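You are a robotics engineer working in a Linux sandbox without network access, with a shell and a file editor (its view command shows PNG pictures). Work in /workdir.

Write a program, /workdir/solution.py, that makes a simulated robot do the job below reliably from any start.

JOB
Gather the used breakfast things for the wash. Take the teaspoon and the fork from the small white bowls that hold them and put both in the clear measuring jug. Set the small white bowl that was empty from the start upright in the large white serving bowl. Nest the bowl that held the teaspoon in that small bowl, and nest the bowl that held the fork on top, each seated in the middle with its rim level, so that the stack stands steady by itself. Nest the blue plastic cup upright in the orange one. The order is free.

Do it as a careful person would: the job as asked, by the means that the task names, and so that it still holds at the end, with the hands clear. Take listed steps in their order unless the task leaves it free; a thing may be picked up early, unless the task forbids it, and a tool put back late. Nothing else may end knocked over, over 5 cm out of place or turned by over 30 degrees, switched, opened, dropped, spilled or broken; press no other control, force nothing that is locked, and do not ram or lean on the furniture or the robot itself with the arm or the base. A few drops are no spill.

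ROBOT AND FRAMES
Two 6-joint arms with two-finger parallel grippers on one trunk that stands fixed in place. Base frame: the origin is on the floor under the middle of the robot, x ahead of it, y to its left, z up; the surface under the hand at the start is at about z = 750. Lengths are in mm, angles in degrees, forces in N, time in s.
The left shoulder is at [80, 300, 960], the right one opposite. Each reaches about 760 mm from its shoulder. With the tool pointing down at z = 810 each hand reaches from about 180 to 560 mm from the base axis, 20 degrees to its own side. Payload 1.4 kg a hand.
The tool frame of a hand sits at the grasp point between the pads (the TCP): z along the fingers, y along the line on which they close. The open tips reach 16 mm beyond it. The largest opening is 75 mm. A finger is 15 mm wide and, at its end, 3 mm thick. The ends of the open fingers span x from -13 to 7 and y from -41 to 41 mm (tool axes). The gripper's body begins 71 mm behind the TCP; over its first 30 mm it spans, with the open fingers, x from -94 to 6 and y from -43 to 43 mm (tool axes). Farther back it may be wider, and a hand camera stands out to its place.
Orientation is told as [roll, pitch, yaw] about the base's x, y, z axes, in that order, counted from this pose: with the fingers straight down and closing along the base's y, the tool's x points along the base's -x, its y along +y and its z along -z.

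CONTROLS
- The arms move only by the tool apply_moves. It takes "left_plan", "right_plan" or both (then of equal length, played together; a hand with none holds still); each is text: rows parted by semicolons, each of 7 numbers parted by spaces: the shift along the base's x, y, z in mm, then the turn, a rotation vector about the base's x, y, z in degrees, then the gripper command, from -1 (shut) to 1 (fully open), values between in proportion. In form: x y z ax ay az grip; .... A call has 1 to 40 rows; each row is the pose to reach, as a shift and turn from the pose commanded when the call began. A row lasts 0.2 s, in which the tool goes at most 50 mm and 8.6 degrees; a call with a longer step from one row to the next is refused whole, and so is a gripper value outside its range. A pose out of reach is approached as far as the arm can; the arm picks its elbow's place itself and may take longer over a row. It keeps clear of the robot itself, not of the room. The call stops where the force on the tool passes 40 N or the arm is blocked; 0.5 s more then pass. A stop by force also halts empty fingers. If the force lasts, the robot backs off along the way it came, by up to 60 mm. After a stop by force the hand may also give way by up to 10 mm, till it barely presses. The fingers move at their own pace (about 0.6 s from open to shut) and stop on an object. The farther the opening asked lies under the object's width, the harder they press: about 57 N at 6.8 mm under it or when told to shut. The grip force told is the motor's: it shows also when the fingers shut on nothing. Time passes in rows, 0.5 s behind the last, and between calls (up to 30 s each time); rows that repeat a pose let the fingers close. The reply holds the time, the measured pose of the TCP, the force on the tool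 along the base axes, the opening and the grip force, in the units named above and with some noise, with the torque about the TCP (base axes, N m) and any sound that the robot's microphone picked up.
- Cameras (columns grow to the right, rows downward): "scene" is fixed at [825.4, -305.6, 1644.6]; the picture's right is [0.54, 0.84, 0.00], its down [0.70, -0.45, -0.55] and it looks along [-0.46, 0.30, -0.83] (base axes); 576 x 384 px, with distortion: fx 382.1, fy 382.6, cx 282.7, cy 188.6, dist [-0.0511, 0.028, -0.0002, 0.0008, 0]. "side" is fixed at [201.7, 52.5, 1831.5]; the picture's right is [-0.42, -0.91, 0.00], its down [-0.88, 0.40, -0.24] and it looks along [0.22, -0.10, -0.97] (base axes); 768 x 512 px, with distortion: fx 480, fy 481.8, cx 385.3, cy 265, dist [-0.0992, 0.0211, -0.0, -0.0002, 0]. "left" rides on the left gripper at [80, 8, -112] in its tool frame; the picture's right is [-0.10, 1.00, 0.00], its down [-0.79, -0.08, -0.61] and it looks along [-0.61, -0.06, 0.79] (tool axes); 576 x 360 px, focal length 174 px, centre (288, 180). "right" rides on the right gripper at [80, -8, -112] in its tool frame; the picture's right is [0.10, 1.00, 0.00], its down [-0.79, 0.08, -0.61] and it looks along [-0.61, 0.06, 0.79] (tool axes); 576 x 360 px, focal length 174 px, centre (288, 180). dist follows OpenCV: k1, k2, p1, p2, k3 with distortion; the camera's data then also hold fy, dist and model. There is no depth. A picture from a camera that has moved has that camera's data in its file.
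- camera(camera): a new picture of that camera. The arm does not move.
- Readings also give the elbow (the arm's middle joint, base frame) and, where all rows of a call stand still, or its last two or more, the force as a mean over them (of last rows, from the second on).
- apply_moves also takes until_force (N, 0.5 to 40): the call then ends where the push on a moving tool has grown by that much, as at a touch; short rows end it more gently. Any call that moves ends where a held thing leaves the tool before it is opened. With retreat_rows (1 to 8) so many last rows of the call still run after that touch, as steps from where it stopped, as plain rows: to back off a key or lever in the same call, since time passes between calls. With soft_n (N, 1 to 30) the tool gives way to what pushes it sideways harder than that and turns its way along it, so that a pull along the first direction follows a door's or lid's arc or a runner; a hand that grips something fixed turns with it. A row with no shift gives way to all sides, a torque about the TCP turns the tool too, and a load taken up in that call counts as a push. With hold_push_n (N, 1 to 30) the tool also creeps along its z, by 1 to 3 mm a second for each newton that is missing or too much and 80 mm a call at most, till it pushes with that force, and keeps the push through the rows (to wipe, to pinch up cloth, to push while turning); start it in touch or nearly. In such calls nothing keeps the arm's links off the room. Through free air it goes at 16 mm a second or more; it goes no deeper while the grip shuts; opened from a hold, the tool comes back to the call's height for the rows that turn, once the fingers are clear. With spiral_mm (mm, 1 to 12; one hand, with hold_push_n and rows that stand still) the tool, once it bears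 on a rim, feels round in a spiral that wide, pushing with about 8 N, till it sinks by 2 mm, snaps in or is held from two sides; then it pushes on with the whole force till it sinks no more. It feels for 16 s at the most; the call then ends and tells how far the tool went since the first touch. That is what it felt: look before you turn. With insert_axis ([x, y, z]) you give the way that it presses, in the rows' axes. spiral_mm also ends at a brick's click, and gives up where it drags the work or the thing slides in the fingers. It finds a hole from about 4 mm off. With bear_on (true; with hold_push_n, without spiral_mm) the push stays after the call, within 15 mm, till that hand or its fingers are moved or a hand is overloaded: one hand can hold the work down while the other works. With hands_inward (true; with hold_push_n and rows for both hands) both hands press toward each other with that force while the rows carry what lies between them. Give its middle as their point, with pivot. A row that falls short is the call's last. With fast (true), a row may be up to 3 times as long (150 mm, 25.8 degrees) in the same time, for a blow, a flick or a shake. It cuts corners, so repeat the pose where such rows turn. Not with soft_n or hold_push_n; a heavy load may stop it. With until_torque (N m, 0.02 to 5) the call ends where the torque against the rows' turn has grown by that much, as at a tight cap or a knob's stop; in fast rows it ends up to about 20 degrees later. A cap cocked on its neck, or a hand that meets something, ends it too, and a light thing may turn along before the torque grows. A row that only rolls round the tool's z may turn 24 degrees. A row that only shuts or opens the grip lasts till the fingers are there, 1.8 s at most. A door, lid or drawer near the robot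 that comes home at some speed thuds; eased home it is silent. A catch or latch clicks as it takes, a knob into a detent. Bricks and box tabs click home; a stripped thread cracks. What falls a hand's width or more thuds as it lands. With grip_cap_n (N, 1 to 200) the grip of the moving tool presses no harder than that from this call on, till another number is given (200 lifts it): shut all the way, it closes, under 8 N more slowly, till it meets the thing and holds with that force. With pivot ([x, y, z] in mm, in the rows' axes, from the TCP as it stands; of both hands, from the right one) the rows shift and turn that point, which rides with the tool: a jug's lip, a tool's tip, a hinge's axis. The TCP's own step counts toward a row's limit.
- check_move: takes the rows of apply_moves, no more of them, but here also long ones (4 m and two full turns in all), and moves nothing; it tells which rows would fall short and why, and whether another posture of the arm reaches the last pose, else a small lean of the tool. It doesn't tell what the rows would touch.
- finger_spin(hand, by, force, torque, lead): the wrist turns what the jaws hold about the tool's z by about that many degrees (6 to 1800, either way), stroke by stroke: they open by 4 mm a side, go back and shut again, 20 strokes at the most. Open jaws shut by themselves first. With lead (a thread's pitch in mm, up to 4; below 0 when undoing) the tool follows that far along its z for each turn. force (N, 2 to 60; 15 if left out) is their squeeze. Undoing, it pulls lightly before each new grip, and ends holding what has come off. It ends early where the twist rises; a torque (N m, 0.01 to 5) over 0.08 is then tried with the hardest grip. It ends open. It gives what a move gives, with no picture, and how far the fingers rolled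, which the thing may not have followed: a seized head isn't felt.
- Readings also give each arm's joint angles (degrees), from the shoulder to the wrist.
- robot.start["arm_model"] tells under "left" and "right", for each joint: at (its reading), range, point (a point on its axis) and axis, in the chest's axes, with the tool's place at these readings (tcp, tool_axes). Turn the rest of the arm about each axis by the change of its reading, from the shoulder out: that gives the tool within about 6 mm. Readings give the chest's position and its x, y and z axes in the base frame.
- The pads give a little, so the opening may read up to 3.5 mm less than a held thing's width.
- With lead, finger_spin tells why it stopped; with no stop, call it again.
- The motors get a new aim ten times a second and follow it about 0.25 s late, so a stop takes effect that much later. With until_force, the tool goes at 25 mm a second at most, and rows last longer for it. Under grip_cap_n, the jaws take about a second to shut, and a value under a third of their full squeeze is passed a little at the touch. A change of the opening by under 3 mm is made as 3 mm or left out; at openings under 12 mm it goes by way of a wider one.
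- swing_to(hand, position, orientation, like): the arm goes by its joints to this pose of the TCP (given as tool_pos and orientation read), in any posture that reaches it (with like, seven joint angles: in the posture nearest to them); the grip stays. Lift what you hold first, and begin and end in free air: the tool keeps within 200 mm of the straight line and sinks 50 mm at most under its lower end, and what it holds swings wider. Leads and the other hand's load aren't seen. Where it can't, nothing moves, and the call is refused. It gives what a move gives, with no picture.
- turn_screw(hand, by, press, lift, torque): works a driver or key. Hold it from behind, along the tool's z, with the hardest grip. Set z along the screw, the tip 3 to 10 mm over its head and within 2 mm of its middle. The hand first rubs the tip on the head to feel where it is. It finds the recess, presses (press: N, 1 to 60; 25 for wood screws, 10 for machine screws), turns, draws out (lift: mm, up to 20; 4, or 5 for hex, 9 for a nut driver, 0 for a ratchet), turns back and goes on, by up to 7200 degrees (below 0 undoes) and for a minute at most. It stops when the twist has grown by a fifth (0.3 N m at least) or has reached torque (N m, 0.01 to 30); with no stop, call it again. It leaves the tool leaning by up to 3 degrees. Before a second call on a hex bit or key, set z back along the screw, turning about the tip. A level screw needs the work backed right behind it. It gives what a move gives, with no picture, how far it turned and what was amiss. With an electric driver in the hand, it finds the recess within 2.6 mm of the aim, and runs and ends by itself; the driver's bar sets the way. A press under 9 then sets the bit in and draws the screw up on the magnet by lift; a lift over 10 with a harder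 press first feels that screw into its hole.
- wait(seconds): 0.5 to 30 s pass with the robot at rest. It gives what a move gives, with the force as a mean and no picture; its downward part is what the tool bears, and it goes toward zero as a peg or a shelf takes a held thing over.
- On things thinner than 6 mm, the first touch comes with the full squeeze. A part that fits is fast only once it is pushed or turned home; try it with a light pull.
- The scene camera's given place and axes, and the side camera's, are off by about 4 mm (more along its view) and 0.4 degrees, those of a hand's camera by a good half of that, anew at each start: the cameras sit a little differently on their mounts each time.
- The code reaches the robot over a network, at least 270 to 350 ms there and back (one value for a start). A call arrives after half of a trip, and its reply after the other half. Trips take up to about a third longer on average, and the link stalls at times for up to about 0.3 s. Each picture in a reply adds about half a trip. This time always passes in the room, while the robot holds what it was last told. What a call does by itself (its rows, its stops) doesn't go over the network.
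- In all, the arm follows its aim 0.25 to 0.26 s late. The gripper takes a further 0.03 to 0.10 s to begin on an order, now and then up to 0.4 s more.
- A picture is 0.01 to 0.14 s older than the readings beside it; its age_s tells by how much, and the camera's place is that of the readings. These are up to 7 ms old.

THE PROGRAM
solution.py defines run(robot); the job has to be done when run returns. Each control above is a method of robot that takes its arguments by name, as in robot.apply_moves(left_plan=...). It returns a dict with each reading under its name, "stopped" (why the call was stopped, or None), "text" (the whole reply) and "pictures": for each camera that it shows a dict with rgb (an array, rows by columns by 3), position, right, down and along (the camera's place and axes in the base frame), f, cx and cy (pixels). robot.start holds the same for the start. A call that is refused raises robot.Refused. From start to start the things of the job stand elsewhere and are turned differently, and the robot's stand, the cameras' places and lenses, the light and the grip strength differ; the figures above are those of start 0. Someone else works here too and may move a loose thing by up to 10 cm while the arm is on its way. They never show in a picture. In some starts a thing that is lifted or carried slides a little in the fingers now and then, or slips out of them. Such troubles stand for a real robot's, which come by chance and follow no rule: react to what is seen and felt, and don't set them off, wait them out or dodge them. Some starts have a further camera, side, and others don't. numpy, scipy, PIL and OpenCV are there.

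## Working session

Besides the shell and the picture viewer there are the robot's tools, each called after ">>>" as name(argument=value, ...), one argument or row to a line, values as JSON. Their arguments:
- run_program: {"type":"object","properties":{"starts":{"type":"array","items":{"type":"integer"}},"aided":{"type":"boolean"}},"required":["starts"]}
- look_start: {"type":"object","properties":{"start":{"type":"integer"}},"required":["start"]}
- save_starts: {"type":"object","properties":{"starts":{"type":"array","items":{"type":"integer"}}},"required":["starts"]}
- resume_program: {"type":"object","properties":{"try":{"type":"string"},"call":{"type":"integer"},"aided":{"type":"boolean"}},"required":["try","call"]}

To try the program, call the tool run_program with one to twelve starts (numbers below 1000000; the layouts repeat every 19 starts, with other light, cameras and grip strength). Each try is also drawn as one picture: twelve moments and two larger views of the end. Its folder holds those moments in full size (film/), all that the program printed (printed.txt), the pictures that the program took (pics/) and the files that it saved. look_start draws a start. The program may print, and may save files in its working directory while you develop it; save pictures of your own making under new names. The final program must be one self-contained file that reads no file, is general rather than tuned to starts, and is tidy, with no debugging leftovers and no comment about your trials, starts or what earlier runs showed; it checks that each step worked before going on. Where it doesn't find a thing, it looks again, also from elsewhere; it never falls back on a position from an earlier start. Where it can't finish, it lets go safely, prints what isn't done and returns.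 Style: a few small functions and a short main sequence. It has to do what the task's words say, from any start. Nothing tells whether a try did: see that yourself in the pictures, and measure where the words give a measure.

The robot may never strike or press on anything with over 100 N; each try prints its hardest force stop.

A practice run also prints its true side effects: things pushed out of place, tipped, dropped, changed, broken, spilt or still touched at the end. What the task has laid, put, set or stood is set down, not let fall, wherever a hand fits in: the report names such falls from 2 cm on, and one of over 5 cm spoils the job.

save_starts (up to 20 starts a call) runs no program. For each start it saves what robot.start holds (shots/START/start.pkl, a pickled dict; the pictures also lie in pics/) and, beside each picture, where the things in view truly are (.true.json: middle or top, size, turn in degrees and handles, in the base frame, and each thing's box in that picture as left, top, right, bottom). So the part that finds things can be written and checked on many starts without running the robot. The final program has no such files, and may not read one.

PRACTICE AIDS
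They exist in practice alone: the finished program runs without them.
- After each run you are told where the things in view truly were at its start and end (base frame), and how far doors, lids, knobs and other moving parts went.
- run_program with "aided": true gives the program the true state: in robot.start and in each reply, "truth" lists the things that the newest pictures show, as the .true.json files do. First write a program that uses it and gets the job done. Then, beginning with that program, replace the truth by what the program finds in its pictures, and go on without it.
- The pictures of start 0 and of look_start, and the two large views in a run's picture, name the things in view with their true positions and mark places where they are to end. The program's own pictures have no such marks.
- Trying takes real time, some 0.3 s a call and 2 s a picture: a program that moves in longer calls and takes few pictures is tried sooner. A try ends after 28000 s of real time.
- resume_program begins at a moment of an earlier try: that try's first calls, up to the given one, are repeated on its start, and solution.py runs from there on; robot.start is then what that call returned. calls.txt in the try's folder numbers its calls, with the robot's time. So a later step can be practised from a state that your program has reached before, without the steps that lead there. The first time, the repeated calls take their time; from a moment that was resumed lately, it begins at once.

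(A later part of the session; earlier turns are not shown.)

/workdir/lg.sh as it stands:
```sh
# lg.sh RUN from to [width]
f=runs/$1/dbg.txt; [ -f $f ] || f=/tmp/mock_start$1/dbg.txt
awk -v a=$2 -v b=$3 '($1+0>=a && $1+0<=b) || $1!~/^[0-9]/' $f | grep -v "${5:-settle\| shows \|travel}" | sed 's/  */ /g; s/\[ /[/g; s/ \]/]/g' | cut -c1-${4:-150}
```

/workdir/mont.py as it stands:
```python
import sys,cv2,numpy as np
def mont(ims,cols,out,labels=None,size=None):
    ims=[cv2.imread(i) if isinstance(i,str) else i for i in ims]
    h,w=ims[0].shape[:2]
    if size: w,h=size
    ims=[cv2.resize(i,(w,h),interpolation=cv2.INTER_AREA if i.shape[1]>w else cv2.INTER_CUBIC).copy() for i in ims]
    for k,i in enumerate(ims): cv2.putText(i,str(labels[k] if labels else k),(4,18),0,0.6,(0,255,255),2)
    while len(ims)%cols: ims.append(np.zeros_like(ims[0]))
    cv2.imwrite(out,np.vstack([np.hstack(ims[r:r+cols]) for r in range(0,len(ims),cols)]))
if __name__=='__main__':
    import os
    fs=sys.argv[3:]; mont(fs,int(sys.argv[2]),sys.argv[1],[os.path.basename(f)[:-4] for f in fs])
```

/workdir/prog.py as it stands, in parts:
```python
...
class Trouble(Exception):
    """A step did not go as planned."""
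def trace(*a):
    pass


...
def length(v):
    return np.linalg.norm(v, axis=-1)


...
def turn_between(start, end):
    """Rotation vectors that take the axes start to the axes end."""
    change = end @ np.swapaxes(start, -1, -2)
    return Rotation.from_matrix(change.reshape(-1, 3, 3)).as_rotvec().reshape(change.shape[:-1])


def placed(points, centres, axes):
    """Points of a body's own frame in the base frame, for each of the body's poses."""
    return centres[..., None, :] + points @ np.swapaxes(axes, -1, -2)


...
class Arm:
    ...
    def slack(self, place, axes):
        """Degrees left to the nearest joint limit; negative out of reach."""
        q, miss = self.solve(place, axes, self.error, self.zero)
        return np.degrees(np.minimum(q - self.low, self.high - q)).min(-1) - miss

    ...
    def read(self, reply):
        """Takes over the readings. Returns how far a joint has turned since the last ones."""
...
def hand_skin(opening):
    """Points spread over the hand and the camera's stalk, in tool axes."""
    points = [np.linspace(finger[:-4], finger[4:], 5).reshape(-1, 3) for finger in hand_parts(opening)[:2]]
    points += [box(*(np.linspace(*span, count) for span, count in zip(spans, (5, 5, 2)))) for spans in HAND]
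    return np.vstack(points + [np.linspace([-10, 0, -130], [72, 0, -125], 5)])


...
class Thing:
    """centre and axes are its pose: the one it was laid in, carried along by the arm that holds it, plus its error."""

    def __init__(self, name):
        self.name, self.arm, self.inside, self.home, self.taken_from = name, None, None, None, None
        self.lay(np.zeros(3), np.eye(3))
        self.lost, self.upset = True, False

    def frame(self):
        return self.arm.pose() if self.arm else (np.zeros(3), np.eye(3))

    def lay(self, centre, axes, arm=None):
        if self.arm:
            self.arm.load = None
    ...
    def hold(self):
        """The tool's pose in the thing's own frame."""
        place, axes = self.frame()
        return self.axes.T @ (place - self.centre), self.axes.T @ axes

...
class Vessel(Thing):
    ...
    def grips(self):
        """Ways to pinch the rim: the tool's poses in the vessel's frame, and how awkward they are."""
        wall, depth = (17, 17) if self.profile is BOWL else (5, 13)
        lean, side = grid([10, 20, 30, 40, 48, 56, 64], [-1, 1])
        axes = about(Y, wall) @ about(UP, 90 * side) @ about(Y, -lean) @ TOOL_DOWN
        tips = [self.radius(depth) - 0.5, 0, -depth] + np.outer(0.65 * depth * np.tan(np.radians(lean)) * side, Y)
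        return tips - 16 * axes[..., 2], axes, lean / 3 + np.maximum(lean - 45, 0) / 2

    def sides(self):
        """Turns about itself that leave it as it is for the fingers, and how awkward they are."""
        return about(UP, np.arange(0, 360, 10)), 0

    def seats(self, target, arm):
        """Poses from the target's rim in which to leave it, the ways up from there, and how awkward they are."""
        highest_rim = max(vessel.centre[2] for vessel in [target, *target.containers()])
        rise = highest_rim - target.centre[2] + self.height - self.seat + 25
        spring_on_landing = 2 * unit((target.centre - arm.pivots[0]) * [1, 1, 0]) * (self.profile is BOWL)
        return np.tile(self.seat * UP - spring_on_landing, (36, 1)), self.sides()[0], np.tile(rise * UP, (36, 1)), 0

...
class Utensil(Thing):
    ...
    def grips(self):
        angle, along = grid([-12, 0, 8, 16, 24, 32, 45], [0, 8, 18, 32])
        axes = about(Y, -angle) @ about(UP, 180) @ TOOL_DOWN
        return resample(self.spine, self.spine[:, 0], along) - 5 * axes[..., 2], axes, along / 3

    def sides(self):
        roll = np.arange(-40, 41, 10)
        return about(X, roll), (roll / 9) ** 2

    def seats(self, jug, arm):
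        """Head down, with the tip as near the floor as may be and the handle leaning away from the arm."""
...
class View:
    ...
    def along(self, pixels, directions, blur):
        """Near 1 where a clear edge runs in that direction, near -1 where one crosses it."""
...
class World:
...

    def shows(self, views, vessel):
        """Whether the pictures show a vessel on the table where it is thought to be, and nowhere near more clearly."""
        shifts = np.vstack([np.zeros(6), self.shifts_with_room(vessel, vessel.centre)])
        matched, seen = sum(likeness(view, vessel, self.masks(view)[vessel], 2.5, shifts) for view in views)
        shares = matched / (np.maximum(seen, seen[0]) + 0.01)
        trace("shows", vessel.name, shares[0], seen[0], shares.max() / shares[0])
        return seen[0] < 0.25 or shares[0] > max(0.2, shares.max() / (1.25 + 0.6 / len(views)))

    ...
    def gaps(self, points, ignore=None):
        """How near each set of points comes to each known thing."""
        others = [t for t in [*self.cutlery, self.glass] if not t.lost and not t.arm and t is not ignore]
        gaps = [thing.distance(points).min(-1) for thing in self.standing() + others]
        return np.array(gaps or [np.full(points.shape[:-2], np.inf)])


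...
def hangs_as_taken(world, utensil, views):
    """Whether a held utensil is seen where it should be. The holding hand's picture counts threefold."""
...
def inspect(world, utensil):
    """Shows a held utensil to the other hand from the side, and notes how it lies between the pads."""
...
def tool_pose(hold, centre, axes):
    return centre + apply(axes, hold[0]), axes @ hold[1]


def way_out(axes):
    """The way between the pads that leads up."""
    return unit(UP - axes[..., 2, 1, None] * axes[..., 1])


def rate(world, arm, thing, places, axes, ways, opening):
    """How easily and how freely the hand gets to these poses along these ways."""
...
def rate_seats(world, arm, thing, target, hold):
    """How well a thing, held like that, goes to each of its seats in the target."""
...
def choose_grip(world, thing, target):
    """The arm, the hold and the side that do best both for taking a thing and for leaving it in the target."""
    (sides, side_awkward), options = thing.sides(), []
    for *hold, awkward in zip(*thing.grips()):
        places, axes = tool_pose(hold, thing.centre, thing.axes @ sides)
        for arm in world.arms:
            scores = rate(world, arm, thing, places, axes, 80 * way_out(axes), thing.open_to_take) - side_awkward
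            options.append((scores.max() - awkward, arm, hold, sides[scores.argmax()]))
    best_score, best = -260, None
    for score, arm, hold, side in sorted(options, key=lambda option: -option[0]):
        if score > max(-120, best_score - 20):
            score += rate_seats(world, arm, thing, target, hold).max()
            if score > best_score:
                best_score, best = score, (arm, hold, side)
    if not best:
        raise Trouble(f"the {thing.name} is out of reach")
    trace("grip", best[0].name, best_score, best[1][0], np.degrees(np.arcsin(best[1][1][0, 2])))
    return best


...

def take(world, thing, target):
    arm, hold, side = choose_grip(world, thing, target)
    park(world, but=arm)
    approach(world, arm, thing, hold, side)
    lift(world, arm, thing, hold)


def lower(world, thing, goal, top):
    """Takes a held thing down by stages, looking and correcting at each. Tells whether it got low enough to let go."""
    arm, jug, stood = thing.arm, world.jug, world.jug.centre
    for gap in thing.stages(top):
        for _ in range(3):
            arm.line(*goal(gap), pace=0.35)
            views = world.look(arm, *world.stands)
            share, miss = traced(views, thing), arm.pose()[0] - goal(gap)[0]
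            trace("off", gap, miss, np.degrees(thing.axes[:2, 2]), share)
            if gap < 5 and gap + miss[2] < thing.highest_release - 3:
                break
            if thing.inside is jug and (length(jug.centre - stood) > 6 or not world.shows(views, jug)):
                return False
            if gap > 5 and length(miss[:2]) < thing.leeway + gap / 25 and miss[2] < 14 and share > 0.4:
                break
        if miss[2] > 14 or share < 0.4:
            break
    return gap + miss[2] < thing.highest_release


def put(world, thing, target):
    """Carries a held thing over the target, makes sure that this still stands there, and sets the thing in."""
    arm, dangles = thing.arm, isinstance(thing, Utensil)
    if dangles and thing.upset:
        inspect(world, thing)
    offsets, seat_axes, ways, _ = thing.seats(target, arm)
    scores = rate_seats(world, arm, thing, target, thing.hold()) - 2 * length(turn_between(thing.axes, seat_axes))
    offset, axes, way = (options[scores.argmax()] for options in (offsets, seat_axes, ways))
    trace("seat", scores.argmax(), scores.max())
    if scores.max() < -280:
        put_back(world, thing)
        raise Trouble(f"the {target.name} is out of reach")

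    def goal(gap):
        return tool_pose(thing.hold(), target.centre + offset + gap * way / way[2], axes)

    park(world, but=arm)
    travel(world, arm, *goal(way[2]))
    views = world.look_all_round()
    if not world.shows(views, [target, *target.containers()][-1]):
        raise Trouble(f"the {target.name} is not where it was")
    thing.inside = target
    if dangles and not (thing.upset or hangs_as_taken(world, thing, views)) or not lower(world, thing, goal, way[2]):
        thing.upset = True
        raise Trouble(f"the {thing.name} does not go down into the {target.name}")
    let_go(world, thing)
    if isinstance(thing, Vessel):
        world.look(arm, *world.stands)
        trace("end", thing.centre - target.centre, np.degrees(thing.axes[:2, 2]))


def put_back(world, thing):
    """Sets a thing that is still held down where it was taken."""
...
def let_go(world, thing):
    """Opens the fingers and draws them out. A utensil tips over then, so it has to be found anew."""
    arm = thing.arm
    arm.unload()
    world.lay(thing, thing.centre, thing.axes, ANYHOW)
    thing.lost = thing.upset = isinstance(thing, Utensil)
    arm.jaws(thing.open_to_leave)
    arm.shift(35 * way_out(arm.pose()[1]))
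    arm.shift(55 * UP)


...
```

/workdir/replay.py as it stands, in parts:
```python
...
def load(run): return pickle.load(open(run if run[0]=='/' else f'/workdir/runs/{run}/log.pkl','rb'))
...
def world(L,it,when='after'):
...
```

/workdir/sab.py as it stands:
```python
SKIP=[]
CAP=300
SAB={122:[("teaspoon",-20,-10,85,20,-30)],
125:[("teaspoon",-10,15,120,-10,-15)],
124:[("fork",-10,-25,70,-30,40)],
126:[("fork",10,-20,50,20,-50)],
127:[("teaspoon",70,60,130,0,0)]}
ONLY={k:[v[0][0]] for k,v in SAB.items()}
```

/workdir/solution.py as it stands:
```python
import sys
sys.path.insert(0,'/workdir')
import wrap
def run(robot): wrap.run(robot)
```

```bash
cd /workdir; cp prog.py prog_v14.py; sh lg.sh 042_start127 70 100 170 "settle\| shows \|travel\|closely\| to \|look" | head -20; python3 replay.py 042_start127 /tmp/m.png 2 86 92 ; cat > an74.py <<'E'
import replay as R, prog as P, numpy as np
from prog import *
L=R.load('042_start127'); it=[i for i in L['items'] if i['call']<=97][-1]; w,vs=R.world(L,it); u=w.cutlery[0]; print(it['call'],u.centre,u.axes[:,0],w.jug.centre)
(sides,sa),opts=u.sides(),[]
for *hold,awk in zip(*u.grips()):
    places,axes=tool_pose(hold,u.centre,u.axes@sides)
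    for arm in w.arms:
        sc=rate(w,arm,u,places,axes,80*way_out(axes),26)-sa; k=sc.argmax()
        opts.append((sc.max()-awk,arm.name,hold[0],np.degrees(np.arcsin(hold[1][0,2])),k,arm.slack(places[k],axes[k]),w.gaps(placed(hand_skin(26),places[k],axes[k]),u)))
for o in sorted(opts,key=lambda o:-o[0])[:8]: print(*[np.round(x,0) if not isinstance(x,str) else x for x in o])
E
python3 an74.py
```

```text
71 SABOTAGE teaspoon 70 60 130 0 0
72 TEXT heard: thud
75 TROUBLE the teaspoon is not in the fingers
78 T teasp[375,-47,804] y-167 t43 z750
86 roll teaspoon 0 0.58 [407.2 -35.1 824.3]
86 roll teaspoon 180 0.54 [404.7 -35.9 829.1]
92 roll teaspoon 0 0.57 [407.4 -35.3 823.7]
92 roll teaspoon 180 0.53 [405. -35.5 828.9]
92 state teaspoon [-81.9 70.6 -71.3] [-36.3 -8.6]
92 TROUBLE the teaspoon is out of reach
97 state teaspoon [-82.4 70.2 -71.3] [-36.3 -8.6]
97 TROUBLE the teaspoon is out of reach
100 state teaspoon [-82.7 70.1 -71.3] [-36.3 -8.6]
100 TROUBLE the teaspoon is out of reach
97 [407.4 -35.3 823.7] [-0.7 -0.2 -0.7] [ 489.9 -105.4  894.9]
-208.0 left [6. 0. 6.] 24.0 8 69.0 [ 33.  40. 153.   1. 333. 196.   1. 124.]
-244.0 left [5. 0. 6.] 32.0 8 60.0 [ 29.  45. 153.   2. 322. 186.  -0. 124.]
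-249.0 left [15.  0.  8.] 32.0 8 63.0 [ 27.  41. 150.  -1. 323. 187.   3. 121.]
-305.0 left [16.  0.  8.] 24.0 8 66.0 [ 30.  36. 150.  -1. 335. 197.   8. 121.]
-307.0 left [30.  0. 11.] 24.0 7 69.0 [ 37.  39. 148.  -1. 329. 188.  10. 117.]
-317.0 right [30.  0. 11.] 24.0 6 39.0 [ 44.  49. 138.  -1. 319. 179.   3. 115.]
-322.0 left [31.  0. 11.] 16.0 6 69.0 [ 52.  49. 137.  -1. 327. 185.  12. 114.]
-322.0 right [31.  0. 11.] 16.0 6 49.0 [ 52.  49. 137.  -1. 327. 185.  12. 114.]
```

View /tmp/m.png

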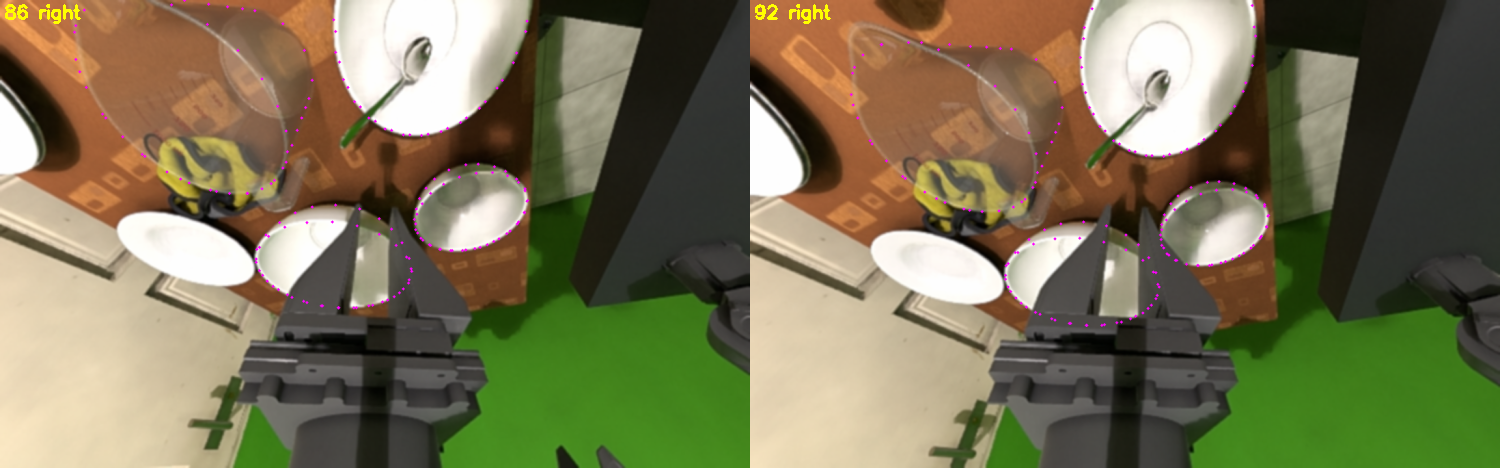

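```bash
cd /workdir; for n in "jug" "orange cup" "blue cup" "serving bowl" "bowl"; do echo "== $n"; cat runs/0{29,30,31,32,33,35,36,41,42}_*/dbg.txt | grep " shows .*$n " | awk '{s=$(NF-2); if($(NF-1)>0.25) print s, $NF}' | sort -n | awk '{a[NR]=$1; r[NR]=$2} END{printf "n=%d low:",NR; for(i=1;i<=14;i++) printf " %s/%s",a[i],r[i]; printf " | p2 %s p10 %s p50 %s\n",a[int(NR*.02)+1],a[int(NR*.1)],a[int(NR/2)]}'; done; grep -H " found \(jug\|blue\|orange\)" runs/0{29,30,36,41,42}_*/dbg.txt | awk '{n=$3; s=($3=="jug")?$4:$5; print n,s}' | sort -k1,1 -k2,2n | awk '{c[$1]++; if(c[$1]<=8) printf "%s %s; ",$1,$2}'
```

```text
== jug
n=644 low: 0.14/2.8 0.24/1.22 0.25/1.17 0.27/1.01 0.28/1.00 0.29/1.00 0.30/1.12 0.30/1.20 0.31/1.00 0.31/1.00 0.31/1.05 0.31/1.07 0.32/1.01 0.33/1.00 | p2 0.32 p10 0.37 p50 0.42
== orange cup
n=546 low: 0.22/2.1 0.32/1.00 0.32/1.06 0.33/1.00 0.33/1.00 0.33/1.00 0.34/1.00 0.34/1.00 0.34/1.00 0.34/1.00 0.34/1.00 0.34/1.00 0.34/1.00 0.34/1.00 | p2 0.34 p10 0.41 p50 0.52
== blue cup
n=597 low: 0.00/149.9 0.04/18.7 0.30/1.00 0.37/1.00 0.46/1.00 0.46/1.00 0.46/1.00 0.51/1.00 0.52/1.00 0.54/1.00 0.54/1.00 0.55/1.00 0.55/1.04 0.55/1.14 | p2 0.55 p10 0.64 p50 0.72
== serving bowl
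n=650 low: 0.57/1.00 0.60/1.00 0.66/1.00 0.66/1.00 0.68/1.00 0.69/1.00 0.69/1.00 0.69/1.00 0.70/1.00 0.70/1.00 0.70/1.00 0.70/1.00 0.70/1.00 0.71/1.00 | p2 0.71 p10 0.74 p50 0.78
== bowl
n=3097 low: -0.02/-26.5 0.00/272.5 0.01/70.3 0.02/36.9 0.03/21.0 0.03/31.3 0.04/17.1 0.05/17.2 0.05/17.6 0.06/11.1 0.06/14.2 0.07/6.5 0.09/9.3 0.14/5.7 | p2 0.68 p10 0.75 p50 0.83
blue 0.50; blue 0.51; blue 0.52; blue 0.53; blue 0.53; blue 0.53; blue 0.55; blue 0.55; jug 0.24; jug 0.26; jug 0.27; jug 0.28; jug 0.28; jug 0.28; jug 0.29; jug 0.30; orange 0.36; orange 0.36; orange 0.37; orange 0.37; orange 0.37; orange 0.37; orange 0.37; orange 0.38; 
```

```bash
cd /workdir; python3 - <<'E'
s=open('prog.py').read()
def rep(a,b,n=1):
    global s
    assert s.count(a)==n,(a,s.count(a)); s=s.replace(a,b)
rep("def shows(self, views, vessel):","def shows(self, views, vessel, least=0.2):")
rep("shares[0] > max(0.2, shares.max()","shares[0] > max(least, shares.max()")
rep("or not world.shows(views, jug)):","or not world.shows(views, jug, 0.1)):")
rep("        if score > max(-120, best_score - 20):","        if score > best_score - 20:")
rep('''    arm, dangles = thing.arm, isinstance(thing, Utensil)
    if dangles and thing.upset:
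        inspect(world, thing)
''','''    arm = thing.arm
''')
rep('''    thing.inside = target
    if dangles and not (thing.upset or hangs_as_taken(world, thing, views)) or not lower(world, thing, goal, way[2]):
        thing.upset = True
''','''    if isinstance(thing, Utensil) and not thing.upset and not hangs_as_taken(world, thing, views):
        thing.upset = True
        raise Trouble(f"the {thing.name} has moved in the fingers")
    thing.inside = target
    if not lower(world, thing, goal, way[2]):
        thing.upset = True
''')
rep('''        take(world, thing, target)
    put(world, thing, target)
''','''        take(world, thing, target)
    if isinstance(thing, Utensil) and thing.upset:
        inspect(world, thing)
    put(world, thing, target)
''')
rep('''    """centre and axes are its pose: the one it was laid in, carried along by the arm that holds it, plus its error."""
''','''    """centre and axes are its pose: the one it was laid in, carried along by the arm that holds it, plus its error.

    It is lost while its place is not known, and upset from a fall or a knock on till it has been set down properly.
    """
''')
rep('''    """Takes a held thing down by stages, looking and correcting at each. Tells whether it got low enough to let go."""
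''','''    """Takes a held thing down by stages, looking and correcting at each, and stops if it pushes the jug along.

    Tells whether it got low enough to let go.
    """
''')
open('prog.py','w').write(s)
E
python3 build.py; sed -n 70,110p mock.py; sed -n '/^def lower/,/^def put_back/p' prog.py
```

```text
long put 27
1375 lines, longest 120
        COL=dict(white=((190,190,185),(235,235,230)),blue=((25,45,90),(10,20,50)),orange=((220,90,20),(150,55,10)),clear=((145,100,75),(150,110,85)))
        ves=[t for t in s.things if isinstance(t,Q.Vessel)]
        def key(t):
            base=min((o for o in ves if Q.length((o.centre-t.centre)[:2])<30),key=lambda o:o.centre[2]-o.height); return (-round(Q.length(base.centre-v.place)),t.centre[2]-t.height)
        done=[]
        for t in sorted(ves,key=key):
            lay=im.copy(); fill(t.surface(),COL[t.colour][0],lay); fill(t.surface()[:72],COL[t.colour][1],lay); m=np.ones(im.shape[:2],np.uint8)
            for o in done:
                if Q.length((o.centre-t.centre)[:2])<30 and t.centre[2]-t.height<o.centre[2]:
                    a=np.zeros_like(m); b=np.zeros_like(m); fill(o.surface(),1,a); fill(o.surface()[:72],1,b); m[(a>0)&(b==0)]=0
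            im[m>0]=lay[m>0]; done.append(t)
        for t in s.things:
            if isinstance(t,Q.Utensil):
                for i in range(29): fill(Q.placed(np.vstack([t.spine[i:i+2]+np.outer(sd*t.widths[i:i+2],Q.Y) for sd in(-1,1)]),t.centre,t.axes),(70,75,70))
        for n,a in s.arms.items():
            for part in a.parts(s.open[n])[:4]: fill(Q.placed(part,*s.pose[n]),(25,25,25))
        pic['rgb']=im
        return dict(pictures={camera:pic},text='',stopped=None)
if __name__=='__main__':
    st=int(sys.argv[1]); d=f'/tmp/mock_start{st}'; os.makedirs(d,exist_ok=True); os.chdir(d); sys.path.insert(0,'/workdir')
    ev=None
    if len(sys.argv)>2:
        import mockev; ev=getattr(mockev,sys.argv[2])
    m=Mock(st,ev); import wrap; wrap.run(m)
    for t in m.things: print(t.name,np.round(t.centre),end='; ')
    print()
def lower(world, thing, goal, top):
    """Takes a held thing down by stages, looking and correcting at each, and stops if it pushes the jug along.

    Tells whether it got low enough to let go.
    """
    arm, jug, stood = thing.arm, world.jug, world.jug.centre
    for gap in thing.stages(top):
        for _ in range(3):
            arm.line(*goal(gap), pace=0.35)
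            views = world.look(arm, *world.stands)
            share, miss = traced(views, thing), arm.pose()[0] - goal(gap)[0]
            trace("off", gap, miss, np.degrees(thing.axes[:2, 2]), share)
            if gap < 5 and gap + miss[2] < thing.highest_release - 3:
                break
            if thing.inside is jug and (length(jug.centre - stood) > 6 or not world.shows(views, jug, 0.1)):
                return False
            if gap > 5 and length(miss[:2]) < thing.leeway + gap / 25 and miss[2] < 14 and share > 0.4:
                break
        if miss[2] > 14 or share < 0.4:
            break
    return gap + miss[2] < thing.highest_release


def put(world, thing, target):
    """Carries a held thing over the target, makes sure that this still stands there, and sets the thing in."""
    arm = thing.arm
    offsets, seat_axes, ways, _ = thing.seats(target, arm)
    scores = rate_seats(world, arm, thing, target, thing.hold()) - 2 * length(turn_between(thing.axes, seat_axes))
    offset, axes, way = (options[scores.argmax()] for options in (offsets, seat_axes, ways))
    trace("seat", scores.argmax(), scores.max())
    if scores.max() < -280:
        put_back(world, thing)
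        raise Trouble(f"the {target.name} is out of reach")

    def goal(gap):
        return tool_pose(thing.hold(), target.centre + offset + gap * way / way[2], axes)

    park(world, but=arm)
    travel(world, arm, *goal(way[2]))
    views = world.look_all_round()
    if not world.shows(views, [target, *target.containers()][-1]):
        raise Trouble(f"the {target.name} is not where it was")
    if isinstance(thing, Utensil) and not thing.upset and not hangs_as_taken(world, thing, views):
        thing.upset = True
        raise Trouble(f"the {thing.name} has moved in the fingers")
    thing.inside = target
    if not lower(world, thing, goal, way[2]):
        thing.upset = True
        raise Trouble(f"the {thing.name} does not go down into the {target.name}")
    let_go(world, thing)
    if isinstance(thing, Vessel):
        world.look(arm, *world.stands)
        trace("end", thing.centre - target.centre, np.degrees(thing.axes[:2, 2]))


def put_back(world, thing):
```

```bash
cd /workdir; python3 - <<'E'
s=open('prog.py').read()
def rep(a,b,n=1):
    global s
    assert s.count(a)==n,(a,s.count(a)); s=s.replace(a,b)
rep('''def put(world, thing, target):
    """Carries a held thing over the target, makes sure that this still stands there, and sets the thing in."""
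    arm = thing.arm
    offsets, seat_axes, ways, _ = thing.seats(target, arm)
    scores = rate_seats(world, arm, thing, target, thing.hold()) - 2 * length(turn_between(thing.axes, seat_axes))
    offset, axes, way = (options[scores.argmax()] for options in (offsets, seat_axes, ways))
    trace("seat", scores.argmax(), scores.max())
    if scores.max() < -280:
        put_back(world, thing)
        raise Trouble(f"the {target.name} is out of reach")

''','''def choose_seat(world, thing, target):
    """The best of a held thing's seats. If none can be reached, the thing is put back to be taken anew."""
    offsets, axes, ways, _ = thing.seats(target, thing.arm)
    scores = rate_seats(world, thing.arm, thing, target, thing.hold()) - 2 * length(turn_between(thing.axes, axes))
    trace("seat", scores.argmax(), scores.max())
    if scores.max() < -280:
        put_back(world, thing)
        raise Trouble(f"the {target.name} is out of reach")
    return [options[scores.argmax()] for options in (offsets, axes, ways)]


def put(world, thing, target):
    """Carries a held thing over the target, makes sure that this still stands there, and sets the thing in."""
    arm, (offset, axes, way) = thing.arm, choose_seat(world, thing, target)

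''')
open('prog.py','w').write(s)
E
python3 build.py; printf 'SKIP=[]\nSAB={}\n' > sab.py
cat > mockev.py <<'E'
import prog as P
orig=P.hangs_as_taken; lower=P.lower; n=[0,0]
def h(*a):
    n[0]+=1; return orig(*a) and n[0]!=1
def l(w,t,g,top):
    n[1]+=1
    if n[1]==2: 
        j=w.jug; old=j.centre; j.centre=old+[9,0,0]
    return lower(w,t,g,top)
P.hangs_as_taken=h; P.lower=l
def none(m,kind,arm): return None
E
export OMP_NUM_THREADS=1; time (python3 mock.py 3 none > a.txt 2>&1 & python3 mock.py 7 > b.txt 2>&1; wait); cat a.txt b.txt; grep "inspected\|swing\|in jug" /tmp/mock_start3/dbg.txt
```

```text
1379 lines, longest 120
calls 565 BAD 3 stops 0 | 76  fork has moved in the fingers 178  teaspoon does not go down into the jug 475  fork's bowl slid in the fingers 484  fork's bowl is not where it was 493  fork's bowl is not where it was
teaspoon [555. -41. 885.]; jug [560. -45. 895.]; fork [568. -42. 904.]; bowl [598. 250. 825.]; serving [600. 250. 849.]; bowl [595. 248. 900.]; bowl [599. 248. 875.]; cup [ 661. -255.  894.]; cup [ 661. -255.  850.]; 
calls 403 BAD 0 stops 0 | 
teaspoon [561. -25. 879.]; jug [560.   5. 895.]; fork [578.  16. 901.]; bowl [598. 300. 825.]; serving [600. 300. 849.]; bowl [598. 299. 850.]; bowl [600. 297. 875.]; cup [ 657. -161.  894.]; cup [ 657. -161.  850.]; 
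76 swing fork 0.45 0.55
92 inspected fork 0.42 8.0 [-5.  -2.3  4.8] [4.5 1.7 6.3]
144 in jug fork 0.36 [594.2 -24.8 876.7]
173 swing teaspoon 0.47 0.23
194 inspected teaspoon 0.50 8.0 [ 0.3 -0.2  2.3] [2.  0.4 1.4]
246 in jug teaspoon 0.28 [584.4  -8.5 862.5]
real	4m23.985s
user	7m16.695s
sys	0m2.547s
```

```bash
cd /workdir; sh lg.sh 3 455 500 150 "settle\|travel\|closely\| to " | head -40; cp prog.py prog_v15.py
```

```text
455 look le [565.1 323.1 880.8] d [0.3 0.1 -0.] o 36.0 0.65
455 shows fork's bowl 0.36 0.79 1.00
458 look le [566.7 317.3 863.7] d [0.2 0.1 -0.] o 36.0 0.65
458 shows fork's bowl 0.34 0.74 1.00
458 at [0.2 0. 0.1]
464 look le [565.6 317.1 908.8] d [-1.1 -0.1 -0.1] o 4.0 0.57 h0.64 sc 0.94 h0.72 si 0.94 h0.46
464 lifted 0.62 [-1.2 2.2 14.3] 6.6
475 TROUBLE the fork's bowl slid in the fingers
481 look sc 0.88 si 0.88 le 0.73 ri 0.84
481 shows serving bowl 0.88 3.5 1.00
481 shows blue cup 0.90 4.0 1.00
481 shows orange cup 0.73 3.4 1.00
481 shows jug 0.70 3.7 1.00
481 state fork's bowl [2.1 -0.7 29.1] [-4.5 -0.3]
481 grip left -63.2 [75.3 -1.6 -3.7] -14.7
484 look le [575.7 145.9 941.5] d [-3.9 -1.5 -1.8] o 36.0 0.52
484 shows fork's bowl 0.09 0.72 1.00
484 TROUBLE the fork's bowl is not where it was
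490 look sc 0.88 si 0.88 le 0.71 ri 0.85
490 shows serving bowl 0.88 3.5 1.00
490 shows blue cup 0.90 4.0 1.00
490 shows orange cup 0.72 3.4 1.00
490 shows jug 0.70 3.5 1.00
490 state fork's bowl [2.4 -0.7 29.6] [-3.7 -0.9]
490 grip left -74.4 [74.8 -1. -5.3] -12.9
493 look le BAD [597.7 146.7 942.5] d [0. 0. 0.] o 36.0 0.50
493 shows fork's bowl 0.07 0.63 1.00
493 TROUBLE the fork's bowl is not where it was
499 look sc 0.89 si 0.87 le 0.75 ri 0.85
499 shows serving bowl 0.88 3.5 1.00
499 shows blue cup 0.90 4.0 1.00
499 shows orange cup 0.73 3.4 1.00
499 shows jug 0.71 3.4 1.00
499 state fork's bowl [2.4 -0.9 29.8] [-3.2 -1.1]
499 STEP blue cup
```

```bash
cd /workdir; python3 build.py; head -3 solution.py
```

```text
1379 lines, longest 120
"""Gathers the breakfast things: the cutlery into the jug, the bowls into a stack, one cup into the other.

Every vessel is a known shape whose outline is fitted to the pictures; the same fit tells how far the cameras and the
```

>>> run_program(
  starts=[130,131,132,133,134,135,136],
  aided=false,
)

```text
start 130: the program did not end by itself; ended at 421 s after 270 calls; force stops 0; side effects: none; picture: runs/043_start130/film.png
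truly, at the start (base frame, mm): teaspoon middle [430.0, 79.0, 814.0], turned -90.0 degrees; measuring jug middle [610.0, 5.0, 822.0], turned -90.0 degrees; fork middle [450.0, -130.0, 828.0], turned -90.0 degrees; cereal bowl middle [430.0, 290.0, 784.0], turned -90.0 degrees; serving bowl middle [650.0, 300.0, 800.0], turned -90.0 degrees; cereal bowl middle [430.0, 80.0, 784.0], turned -90.0 degrees; cereal bowl top [430.0, 290.0, 758.0], turned -90.0 degrees; cereal bowl middle [450.0, -130.0, 784.0], turned -90.0 degrees; bowl top [430.0, 80.0, 758.0], turned -90.0 degrees; plastic cup middle [702.0, -280.0, 800.0], turned -138.0 degrees; plastic beaker top [690.0, -132.0, 754.0], turned -89.0 degrees; tumbler middle [660.0, -425.0, 796.0], turned -90.0 degrees; plastic cup middle [690.0, -132.0, 800.0], turned -89.0 degrees; tumbler middle [672.0, -518.0, 796.0], turned -90.0 degrees; microfibre cloth middle [765.0, 114.0, 768.0], its own corners [[656.0, 146.0, 755.0], [765.0, 110.0, 753.0], [813.0, 73.0, 753.0], [767.0, 110.0, 791.0]], 31% lying open
truly, at the end (base frame, mm): teaspoon middle [610.0, 14.0, 805.0], turned 144.0 degrees; measuring jug middle [610.0, 5.0, 822.0], turned -90.0 degrees; fork middle [622.0, 30.0, 837.0], turned -149.0 degrees; cereal bowl middle [653.0, 305.0, 792.0], turned -59.0 degrees; serving bowl middle [650.0, 300.0, 800.0], turned -90.0 degrees; cereal bowl middle [431.0, 81.0, 784.0], turned -88.0 degrees; cereal bowl top [653.0, 305.0, 766.0], turned -59.0 degrees; cereal bowl middle [450.0, -130.0, 784.0], turned -90.0 degrees; bowl top [431.0, 81.0, 758.0], turned -88.0 degrees; plastic cup middle [702.0, -280.0, 800.0], turned -138.0 degrees; plastic beaker top [690.0, -132.0, 754.0], turned -89.0 degrees

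start 131: the program ran to its end; ended at 785 s after 465 calls; force stops 0; side effects: none; picture: runs/043_start131/film.png
truly, at the start (base frame, mm): teaspoon middle [430.0, -21.0, 814.0], turned -90.0 degrees; measuring jug middle [644.0, -113.0, 822.0], turned -10.0 degrees; fork middle [450.0, -230.0, 828.0], turned -90.0 degrees; cereal bowl middle [430.0, 190.0, 784.0], turned -90.0 degrees; serving bowl middle [650.0, 200.0, 800.0], turned -90.0 degrees; cereal bowl middle [430.0, -20.0, 784.0], turned -90.0 degrees; cereal bowl top [430.0, 190.0, 758.0], turned -90.0 degrees; cereal bowl middle [450.0, -230.0, 784.0], turned -90.0 degrees; bowl top [430.0, -20.0, 758.0], turned -90.0 degrees; plastic cup middle [620.0, -382.0, 800.0], turned 42.0 degrees; plastic beaker top [713.0, -256.0, 754.0], turned 170.0 degrees; plastic cup middle [713.0, -256.0, 800.0], turned 170.0 degrees; tumbler middle [660.0, -525.0, 796.0], turned -90.0 degrees; tumbler middle [672.0, -618.0, 796.0], turned -90.0 degrees
truly, at the end (base frame, mm): teaspoon middle [631.0, -100.0, 807.0], turned -171.0 degrees; measuring jug middle [644.0, -113.0, 822.0], turned -10.0 degrees; fork middle [644.0, -110.0, 836.0], turned -159.0 degrees; cereal bowl middle [652.0, 203.0, 792.0], turned -27.0 degrees; serving bowl middle [650.0, 200.0, 800.0], turned -90.0 degrees; cereal bowl middle [652.0, 204.0, 817.0], turned -1.0 degrees; cereal bowl top [652.0, 203.0, 766.0], turned -27.0 degrees; cereal bowl middle [653.0, 205.0, 841.0], turned -58.0 degrees; bowl top [652.0, 204.0, 791.0], turned -1.0 degrees; plastic cup middle [714.0, -255.0, 846.0], turned 0.0 degrees; plastic beaker top [714.0, -255.0, 754.0], turned 166.0 degrees

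start 132: the program ran to its end; ended at 808 s after 486 calls; force stops 0; side effects: none; picture: runs/043_start132/film.png
truly, at the start (base frame, mm): teaspoon middle [430.0, 79.0, 814.0], turned -90.0 degrees; measuring jug middle [610.0, 5.0, 822.0], turned -90.0 degrees; fork middle [450.0, -130.0, 828.0], turned -90.0 degrees; cereal bowl middle [430.0, 290.0, 784.0], turned -90.0 degrees; serving bowl middle [650.0, 300.0, 800.0], turned -90.0 degrees; cereal bowl middle [430.0, 80.0, 784.0], turned -90.0 degrees; cereal bowl top [430.0, 290.0, 758.0], turned -90.0 degrees; cereal bowl middle [450.0, -130.0, 784.0], turned -90.0 degrees; bowl top [430.0, 80.0, 758.0], turned -90.0 degrees; plastic cup middle [609.0, -140.0, 800.0], turned -81.0 degrees; plastic beaker top [671.0, -248.0, 754.0], turned -106.0 degrees; plastic cup middle [671.0, -248.0, 800.0], turned -106.0 degrees; tumbler middle [660.0, -425.0, 796.0], turned -90.0 degrees; tumbler middle [672.0, -518.0, 796.0], turned -90.0 degrees; microfibre cloth middle [765.0, 114.0, 768.0], its own corners [[656.0, 146.0, 755.0], [765.0, 110.0, 753.0], [813.0, 73.0, 753.0], [767.0, 110.0, 791.0]], 31% lying open
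truly, at the end (base frame, mm): teaspoon middle [607.0, 13.0, 806.0], turned 139.0 degrees; measuring jug middle [610.0, 5.0, 822.0], turned -90.0 degrees; fork middle [622.0, 21.0, 836.0], turned -154.0 degrees; cereal bowl middle [649.0, 300.0, 792.0], turned -97.0 degrees; serving bowl middle [650.0, 300.0, 800.0], turned -90.0 degrees; cereal bowl middle [647.0, 298.0, 817.0], turned 0.0 degrees; cereal bowl middle [647.0, 299.0, 841.0], turned -74.0 degrees; bowl top [647.0, 298.0, 791.0], turned 0.0 degrees; plastic cup middle [673.0, -248.0, 844.0], turned -103.0 degrees; plastic beaker top [673.0, -248.0, 754.0], turned -103.0 degrees

start 133: the simulator could not run this start; take another

start 134: the program ran to its end; ended at 969 s after 547 calls; force stops 0; side effects: none; picture: runs/043_start134/film.png
truly, at the start (base frame, mm): teaspoon middle [480.0, 29.0, 814.0], turned -90.0 degrees; measuring jug middle [681.0, -96.0, 822.0], turned -8.0 degrees; fork middle [500.0, -180.0, 828.0], turned -90.0 degrees; cereal bowl middle [480.0, 240.0, 784.0], turned -90.0 degrees; serving bowl middle [700.0, 250.0, 800.0], turned -90.0 degrees; cereal bowl middle [480.0, 30.0, 784.0], turned -90.0 degrees; cereal bowl top [480.0, 240.0, 758.0], turned -90.0 degrees; cereal bowl middle [500.0, -180.0, 784.0], turned -90.0 degrees; bowl top [480.0, 30.0, 758.0], turned -90.0 degrees; plastic cup middle [737.0, -335.0, 800.0], turned 75.0 degrees; plastic beaker top [709.0, -233.0, 754.0], turned 94.0 degrees; plastic cup middle [709.0, -233.0, 800.0], turned 94.0 degrees; tumbler middle [710.0, -475.0, 796.0], turned -90.0 degrees; tumbler middle [722.0, -568.0, 796.0], turned -90.0 degrees
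truly, at the end (base frame, mm): teaspoon middle [664.0, -99.0, 806.0], turned 118.0 degrees; measuring jug middle [682.0, -96.0, 822.0], turned -8.0 degrees; fork middle [678.0, -92.0, 835.0], turned -162.0 degrees; cereal bowl middle [702.0, 251.0, 792.0], turned 6.0 degrees; serving bowl middle [700.0, 250.0, 800.0], turned -90.0 degrees; cereal bowl middle [703.0, 250.0, 817.0], turned -1.0 degrees; cereal bowl top [702.0, 251.0, 766.0], turned 6.0 degrees; cereal bowl middle [705.0, 249.0, 841.0], turned -22.0 degrees; bowl top [703.0, 250.0, 791.0], turned -1.0 degrees; plastic cup middle [712.0, -232.0, 844.0], turned 71.0 degrees; plastic beaker top [712.0, -232.0, 754.0], turned 95.0 degrees

start 135: the simulator could not run this start; take another

start 136: the program ran to its end; ended at 822 s after 466 calls; force stops 0; side effects: none; picture: runs/043_start136/film.png
truly, at the start (base frame, mm): teaspoon middle [380.0, 29.0, 814.0], turned -90.0 degrees; measuring jug middle [560.0, -45.0, 822.0], turned -90.0 degrees; fork middle [400.0, -180.0, 828.0], turned -90.0 degrees; cereal bowl middle [380.0, 240.0, 784.0], turned -90.0 degrees; serving bowl middle [600.0, 250.0, 800.0], turned -90.0 degrees; cereal bowl middle [380.0, 30.0, 784.0], turned -90.0 degrees; cereal bowl top [380.0, 240.0, 758.0], turned -90.0 degrees; cereal bowl middle [400.0, -180.0, 784.0], turned -90.0 degrees; bowl top [380.0, 30.0, 758.0], turned -90.0 degrees; plastic cup middle [538.0, -295.0, 800.0], turned 132.0 degrees; plastic beaker top [661.0, -255.0, 754.0], turned 92.0 degrees; plastic cup middle [661.0, -255.0, 800.0], turned 92.0 degrees; tumbler middle [610.0, -475.0, 796.0], turned -90.0 degrees; tumbler middle [622.0, -568.0, 796.0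], turned -90.0 degrees; microfibre cloth middle [715.0, 64.0, 768.0], its own corners [[606.0, 96.0, 755.0], [715.0, 60.0, 753.0], [763.0, 23.0, 753.0], [717.0, 60.0, 791.0]], 31% lying open
truly, at the end (base frame, mm): teaspoon middle [557.0, -36.0, 805.0], turned 124.0 degrees; measuring jug middle [560.0, -45.0, 822.0], turned -90.0 degrees; fork middle [576.0, -36.0, 837.0], turned -160.0 degrees; cereal bowl middle [600.0, 252.0, 792.0], turned -50.0 degrees; serving bowl middle [600.0, 250.0, 800.0], turned -90.0 degrees; cereal bowl middle [601.0, 254.0, 817.0], turned -50.0 degrees; cereal bowl middle [602.0, 256.0, 841.0], turned -81.0 degrees; bowl top [601.0, 254.0, 791.0], turned -50.0 degrees; plastic cup middle [662.0, -255.0, 846.0], turned 77.0 degrees; plastic beaker top [662.0, -255.0, 754.0], turned 92.0 degrees
```

```bash
cd /workdir; ls runs | tail -12; ls runs/043_start130; cat runs/043_start130/printed.txt | tail -40; tail -15 runs/043_start130/calls.txt; free -m; df -h /tmp /workdir; ps aux --sort=-%mem | head
```

```text
042_start122
042_start124
042_start125
042_start126
042_start127
043_start130
043_start131
043_start132
043_start133
043_start134
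043_start135
043_start136
calls.txt
film
film.png
pics
printed.txt
solution.py
256 403.4 s apply_moves
257 404.4 s apply_moves
258 405.8 s apply_moves
259 407.2 s apply_moves
260 408.2 s apply_moves
261 410.1 s apply_moves
262 411.1 s apply_moves
263 411.5 s camera
264 411.9 s camera
265 412.4 s camera
266 418.1 s apply_moves
267 419.1 s apply_moves
268 419.4 s camera
269 419.9 s camera
270 420.3 s camera
               total        used        free      shared  buff/cache   available
Mem:            3984         378        3546          13         312        3606
Swap:              0           0           0
Filesystem      Size  Used Avail Use% Mounted on
/dev/vda        252G   19G   63G  23% /
/dev/vda        252G   19G   63G  23% /
USER       PID %CPU %MEM    VSZ   RSS TTY      STAT START   TIME COMMAND
root         1  0.4  0.3  67488 14268 ?        S<Ll 01:50   5:24 /process_api --firecracker-init --addr 0.0.0.0:2024 --max-ws-buffer-size 32768 --block-local-connections --log-vsock-port 5002 --control-vsock-port 5001 --listen-vsock-port 2024 --tcp-readiness-only --auth-required
agent    15903  0.0  0.1   7112  4224 ?        R    20:00   0:00 ps aux --sort=-%mem
agent      446  0.0  0.0   6376  3620 ?        Ss   01:50   0:01 bash /dev/fd/3
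agent    15891  0.0  0.0   6376  3612 ?        S    20:00   0:00 bash /dev/fd/3
agent    15904  0.0  0.0   7696  3156 ?        S    20:00   0:00 head
agent    15892  0.0  0.0   6116  3124 ?        S    20:00   0:00 bash /dev/fd/3
root         2  0.0  0.0      0     0 ?        S    01:50   0:00 [kthreadd]
```

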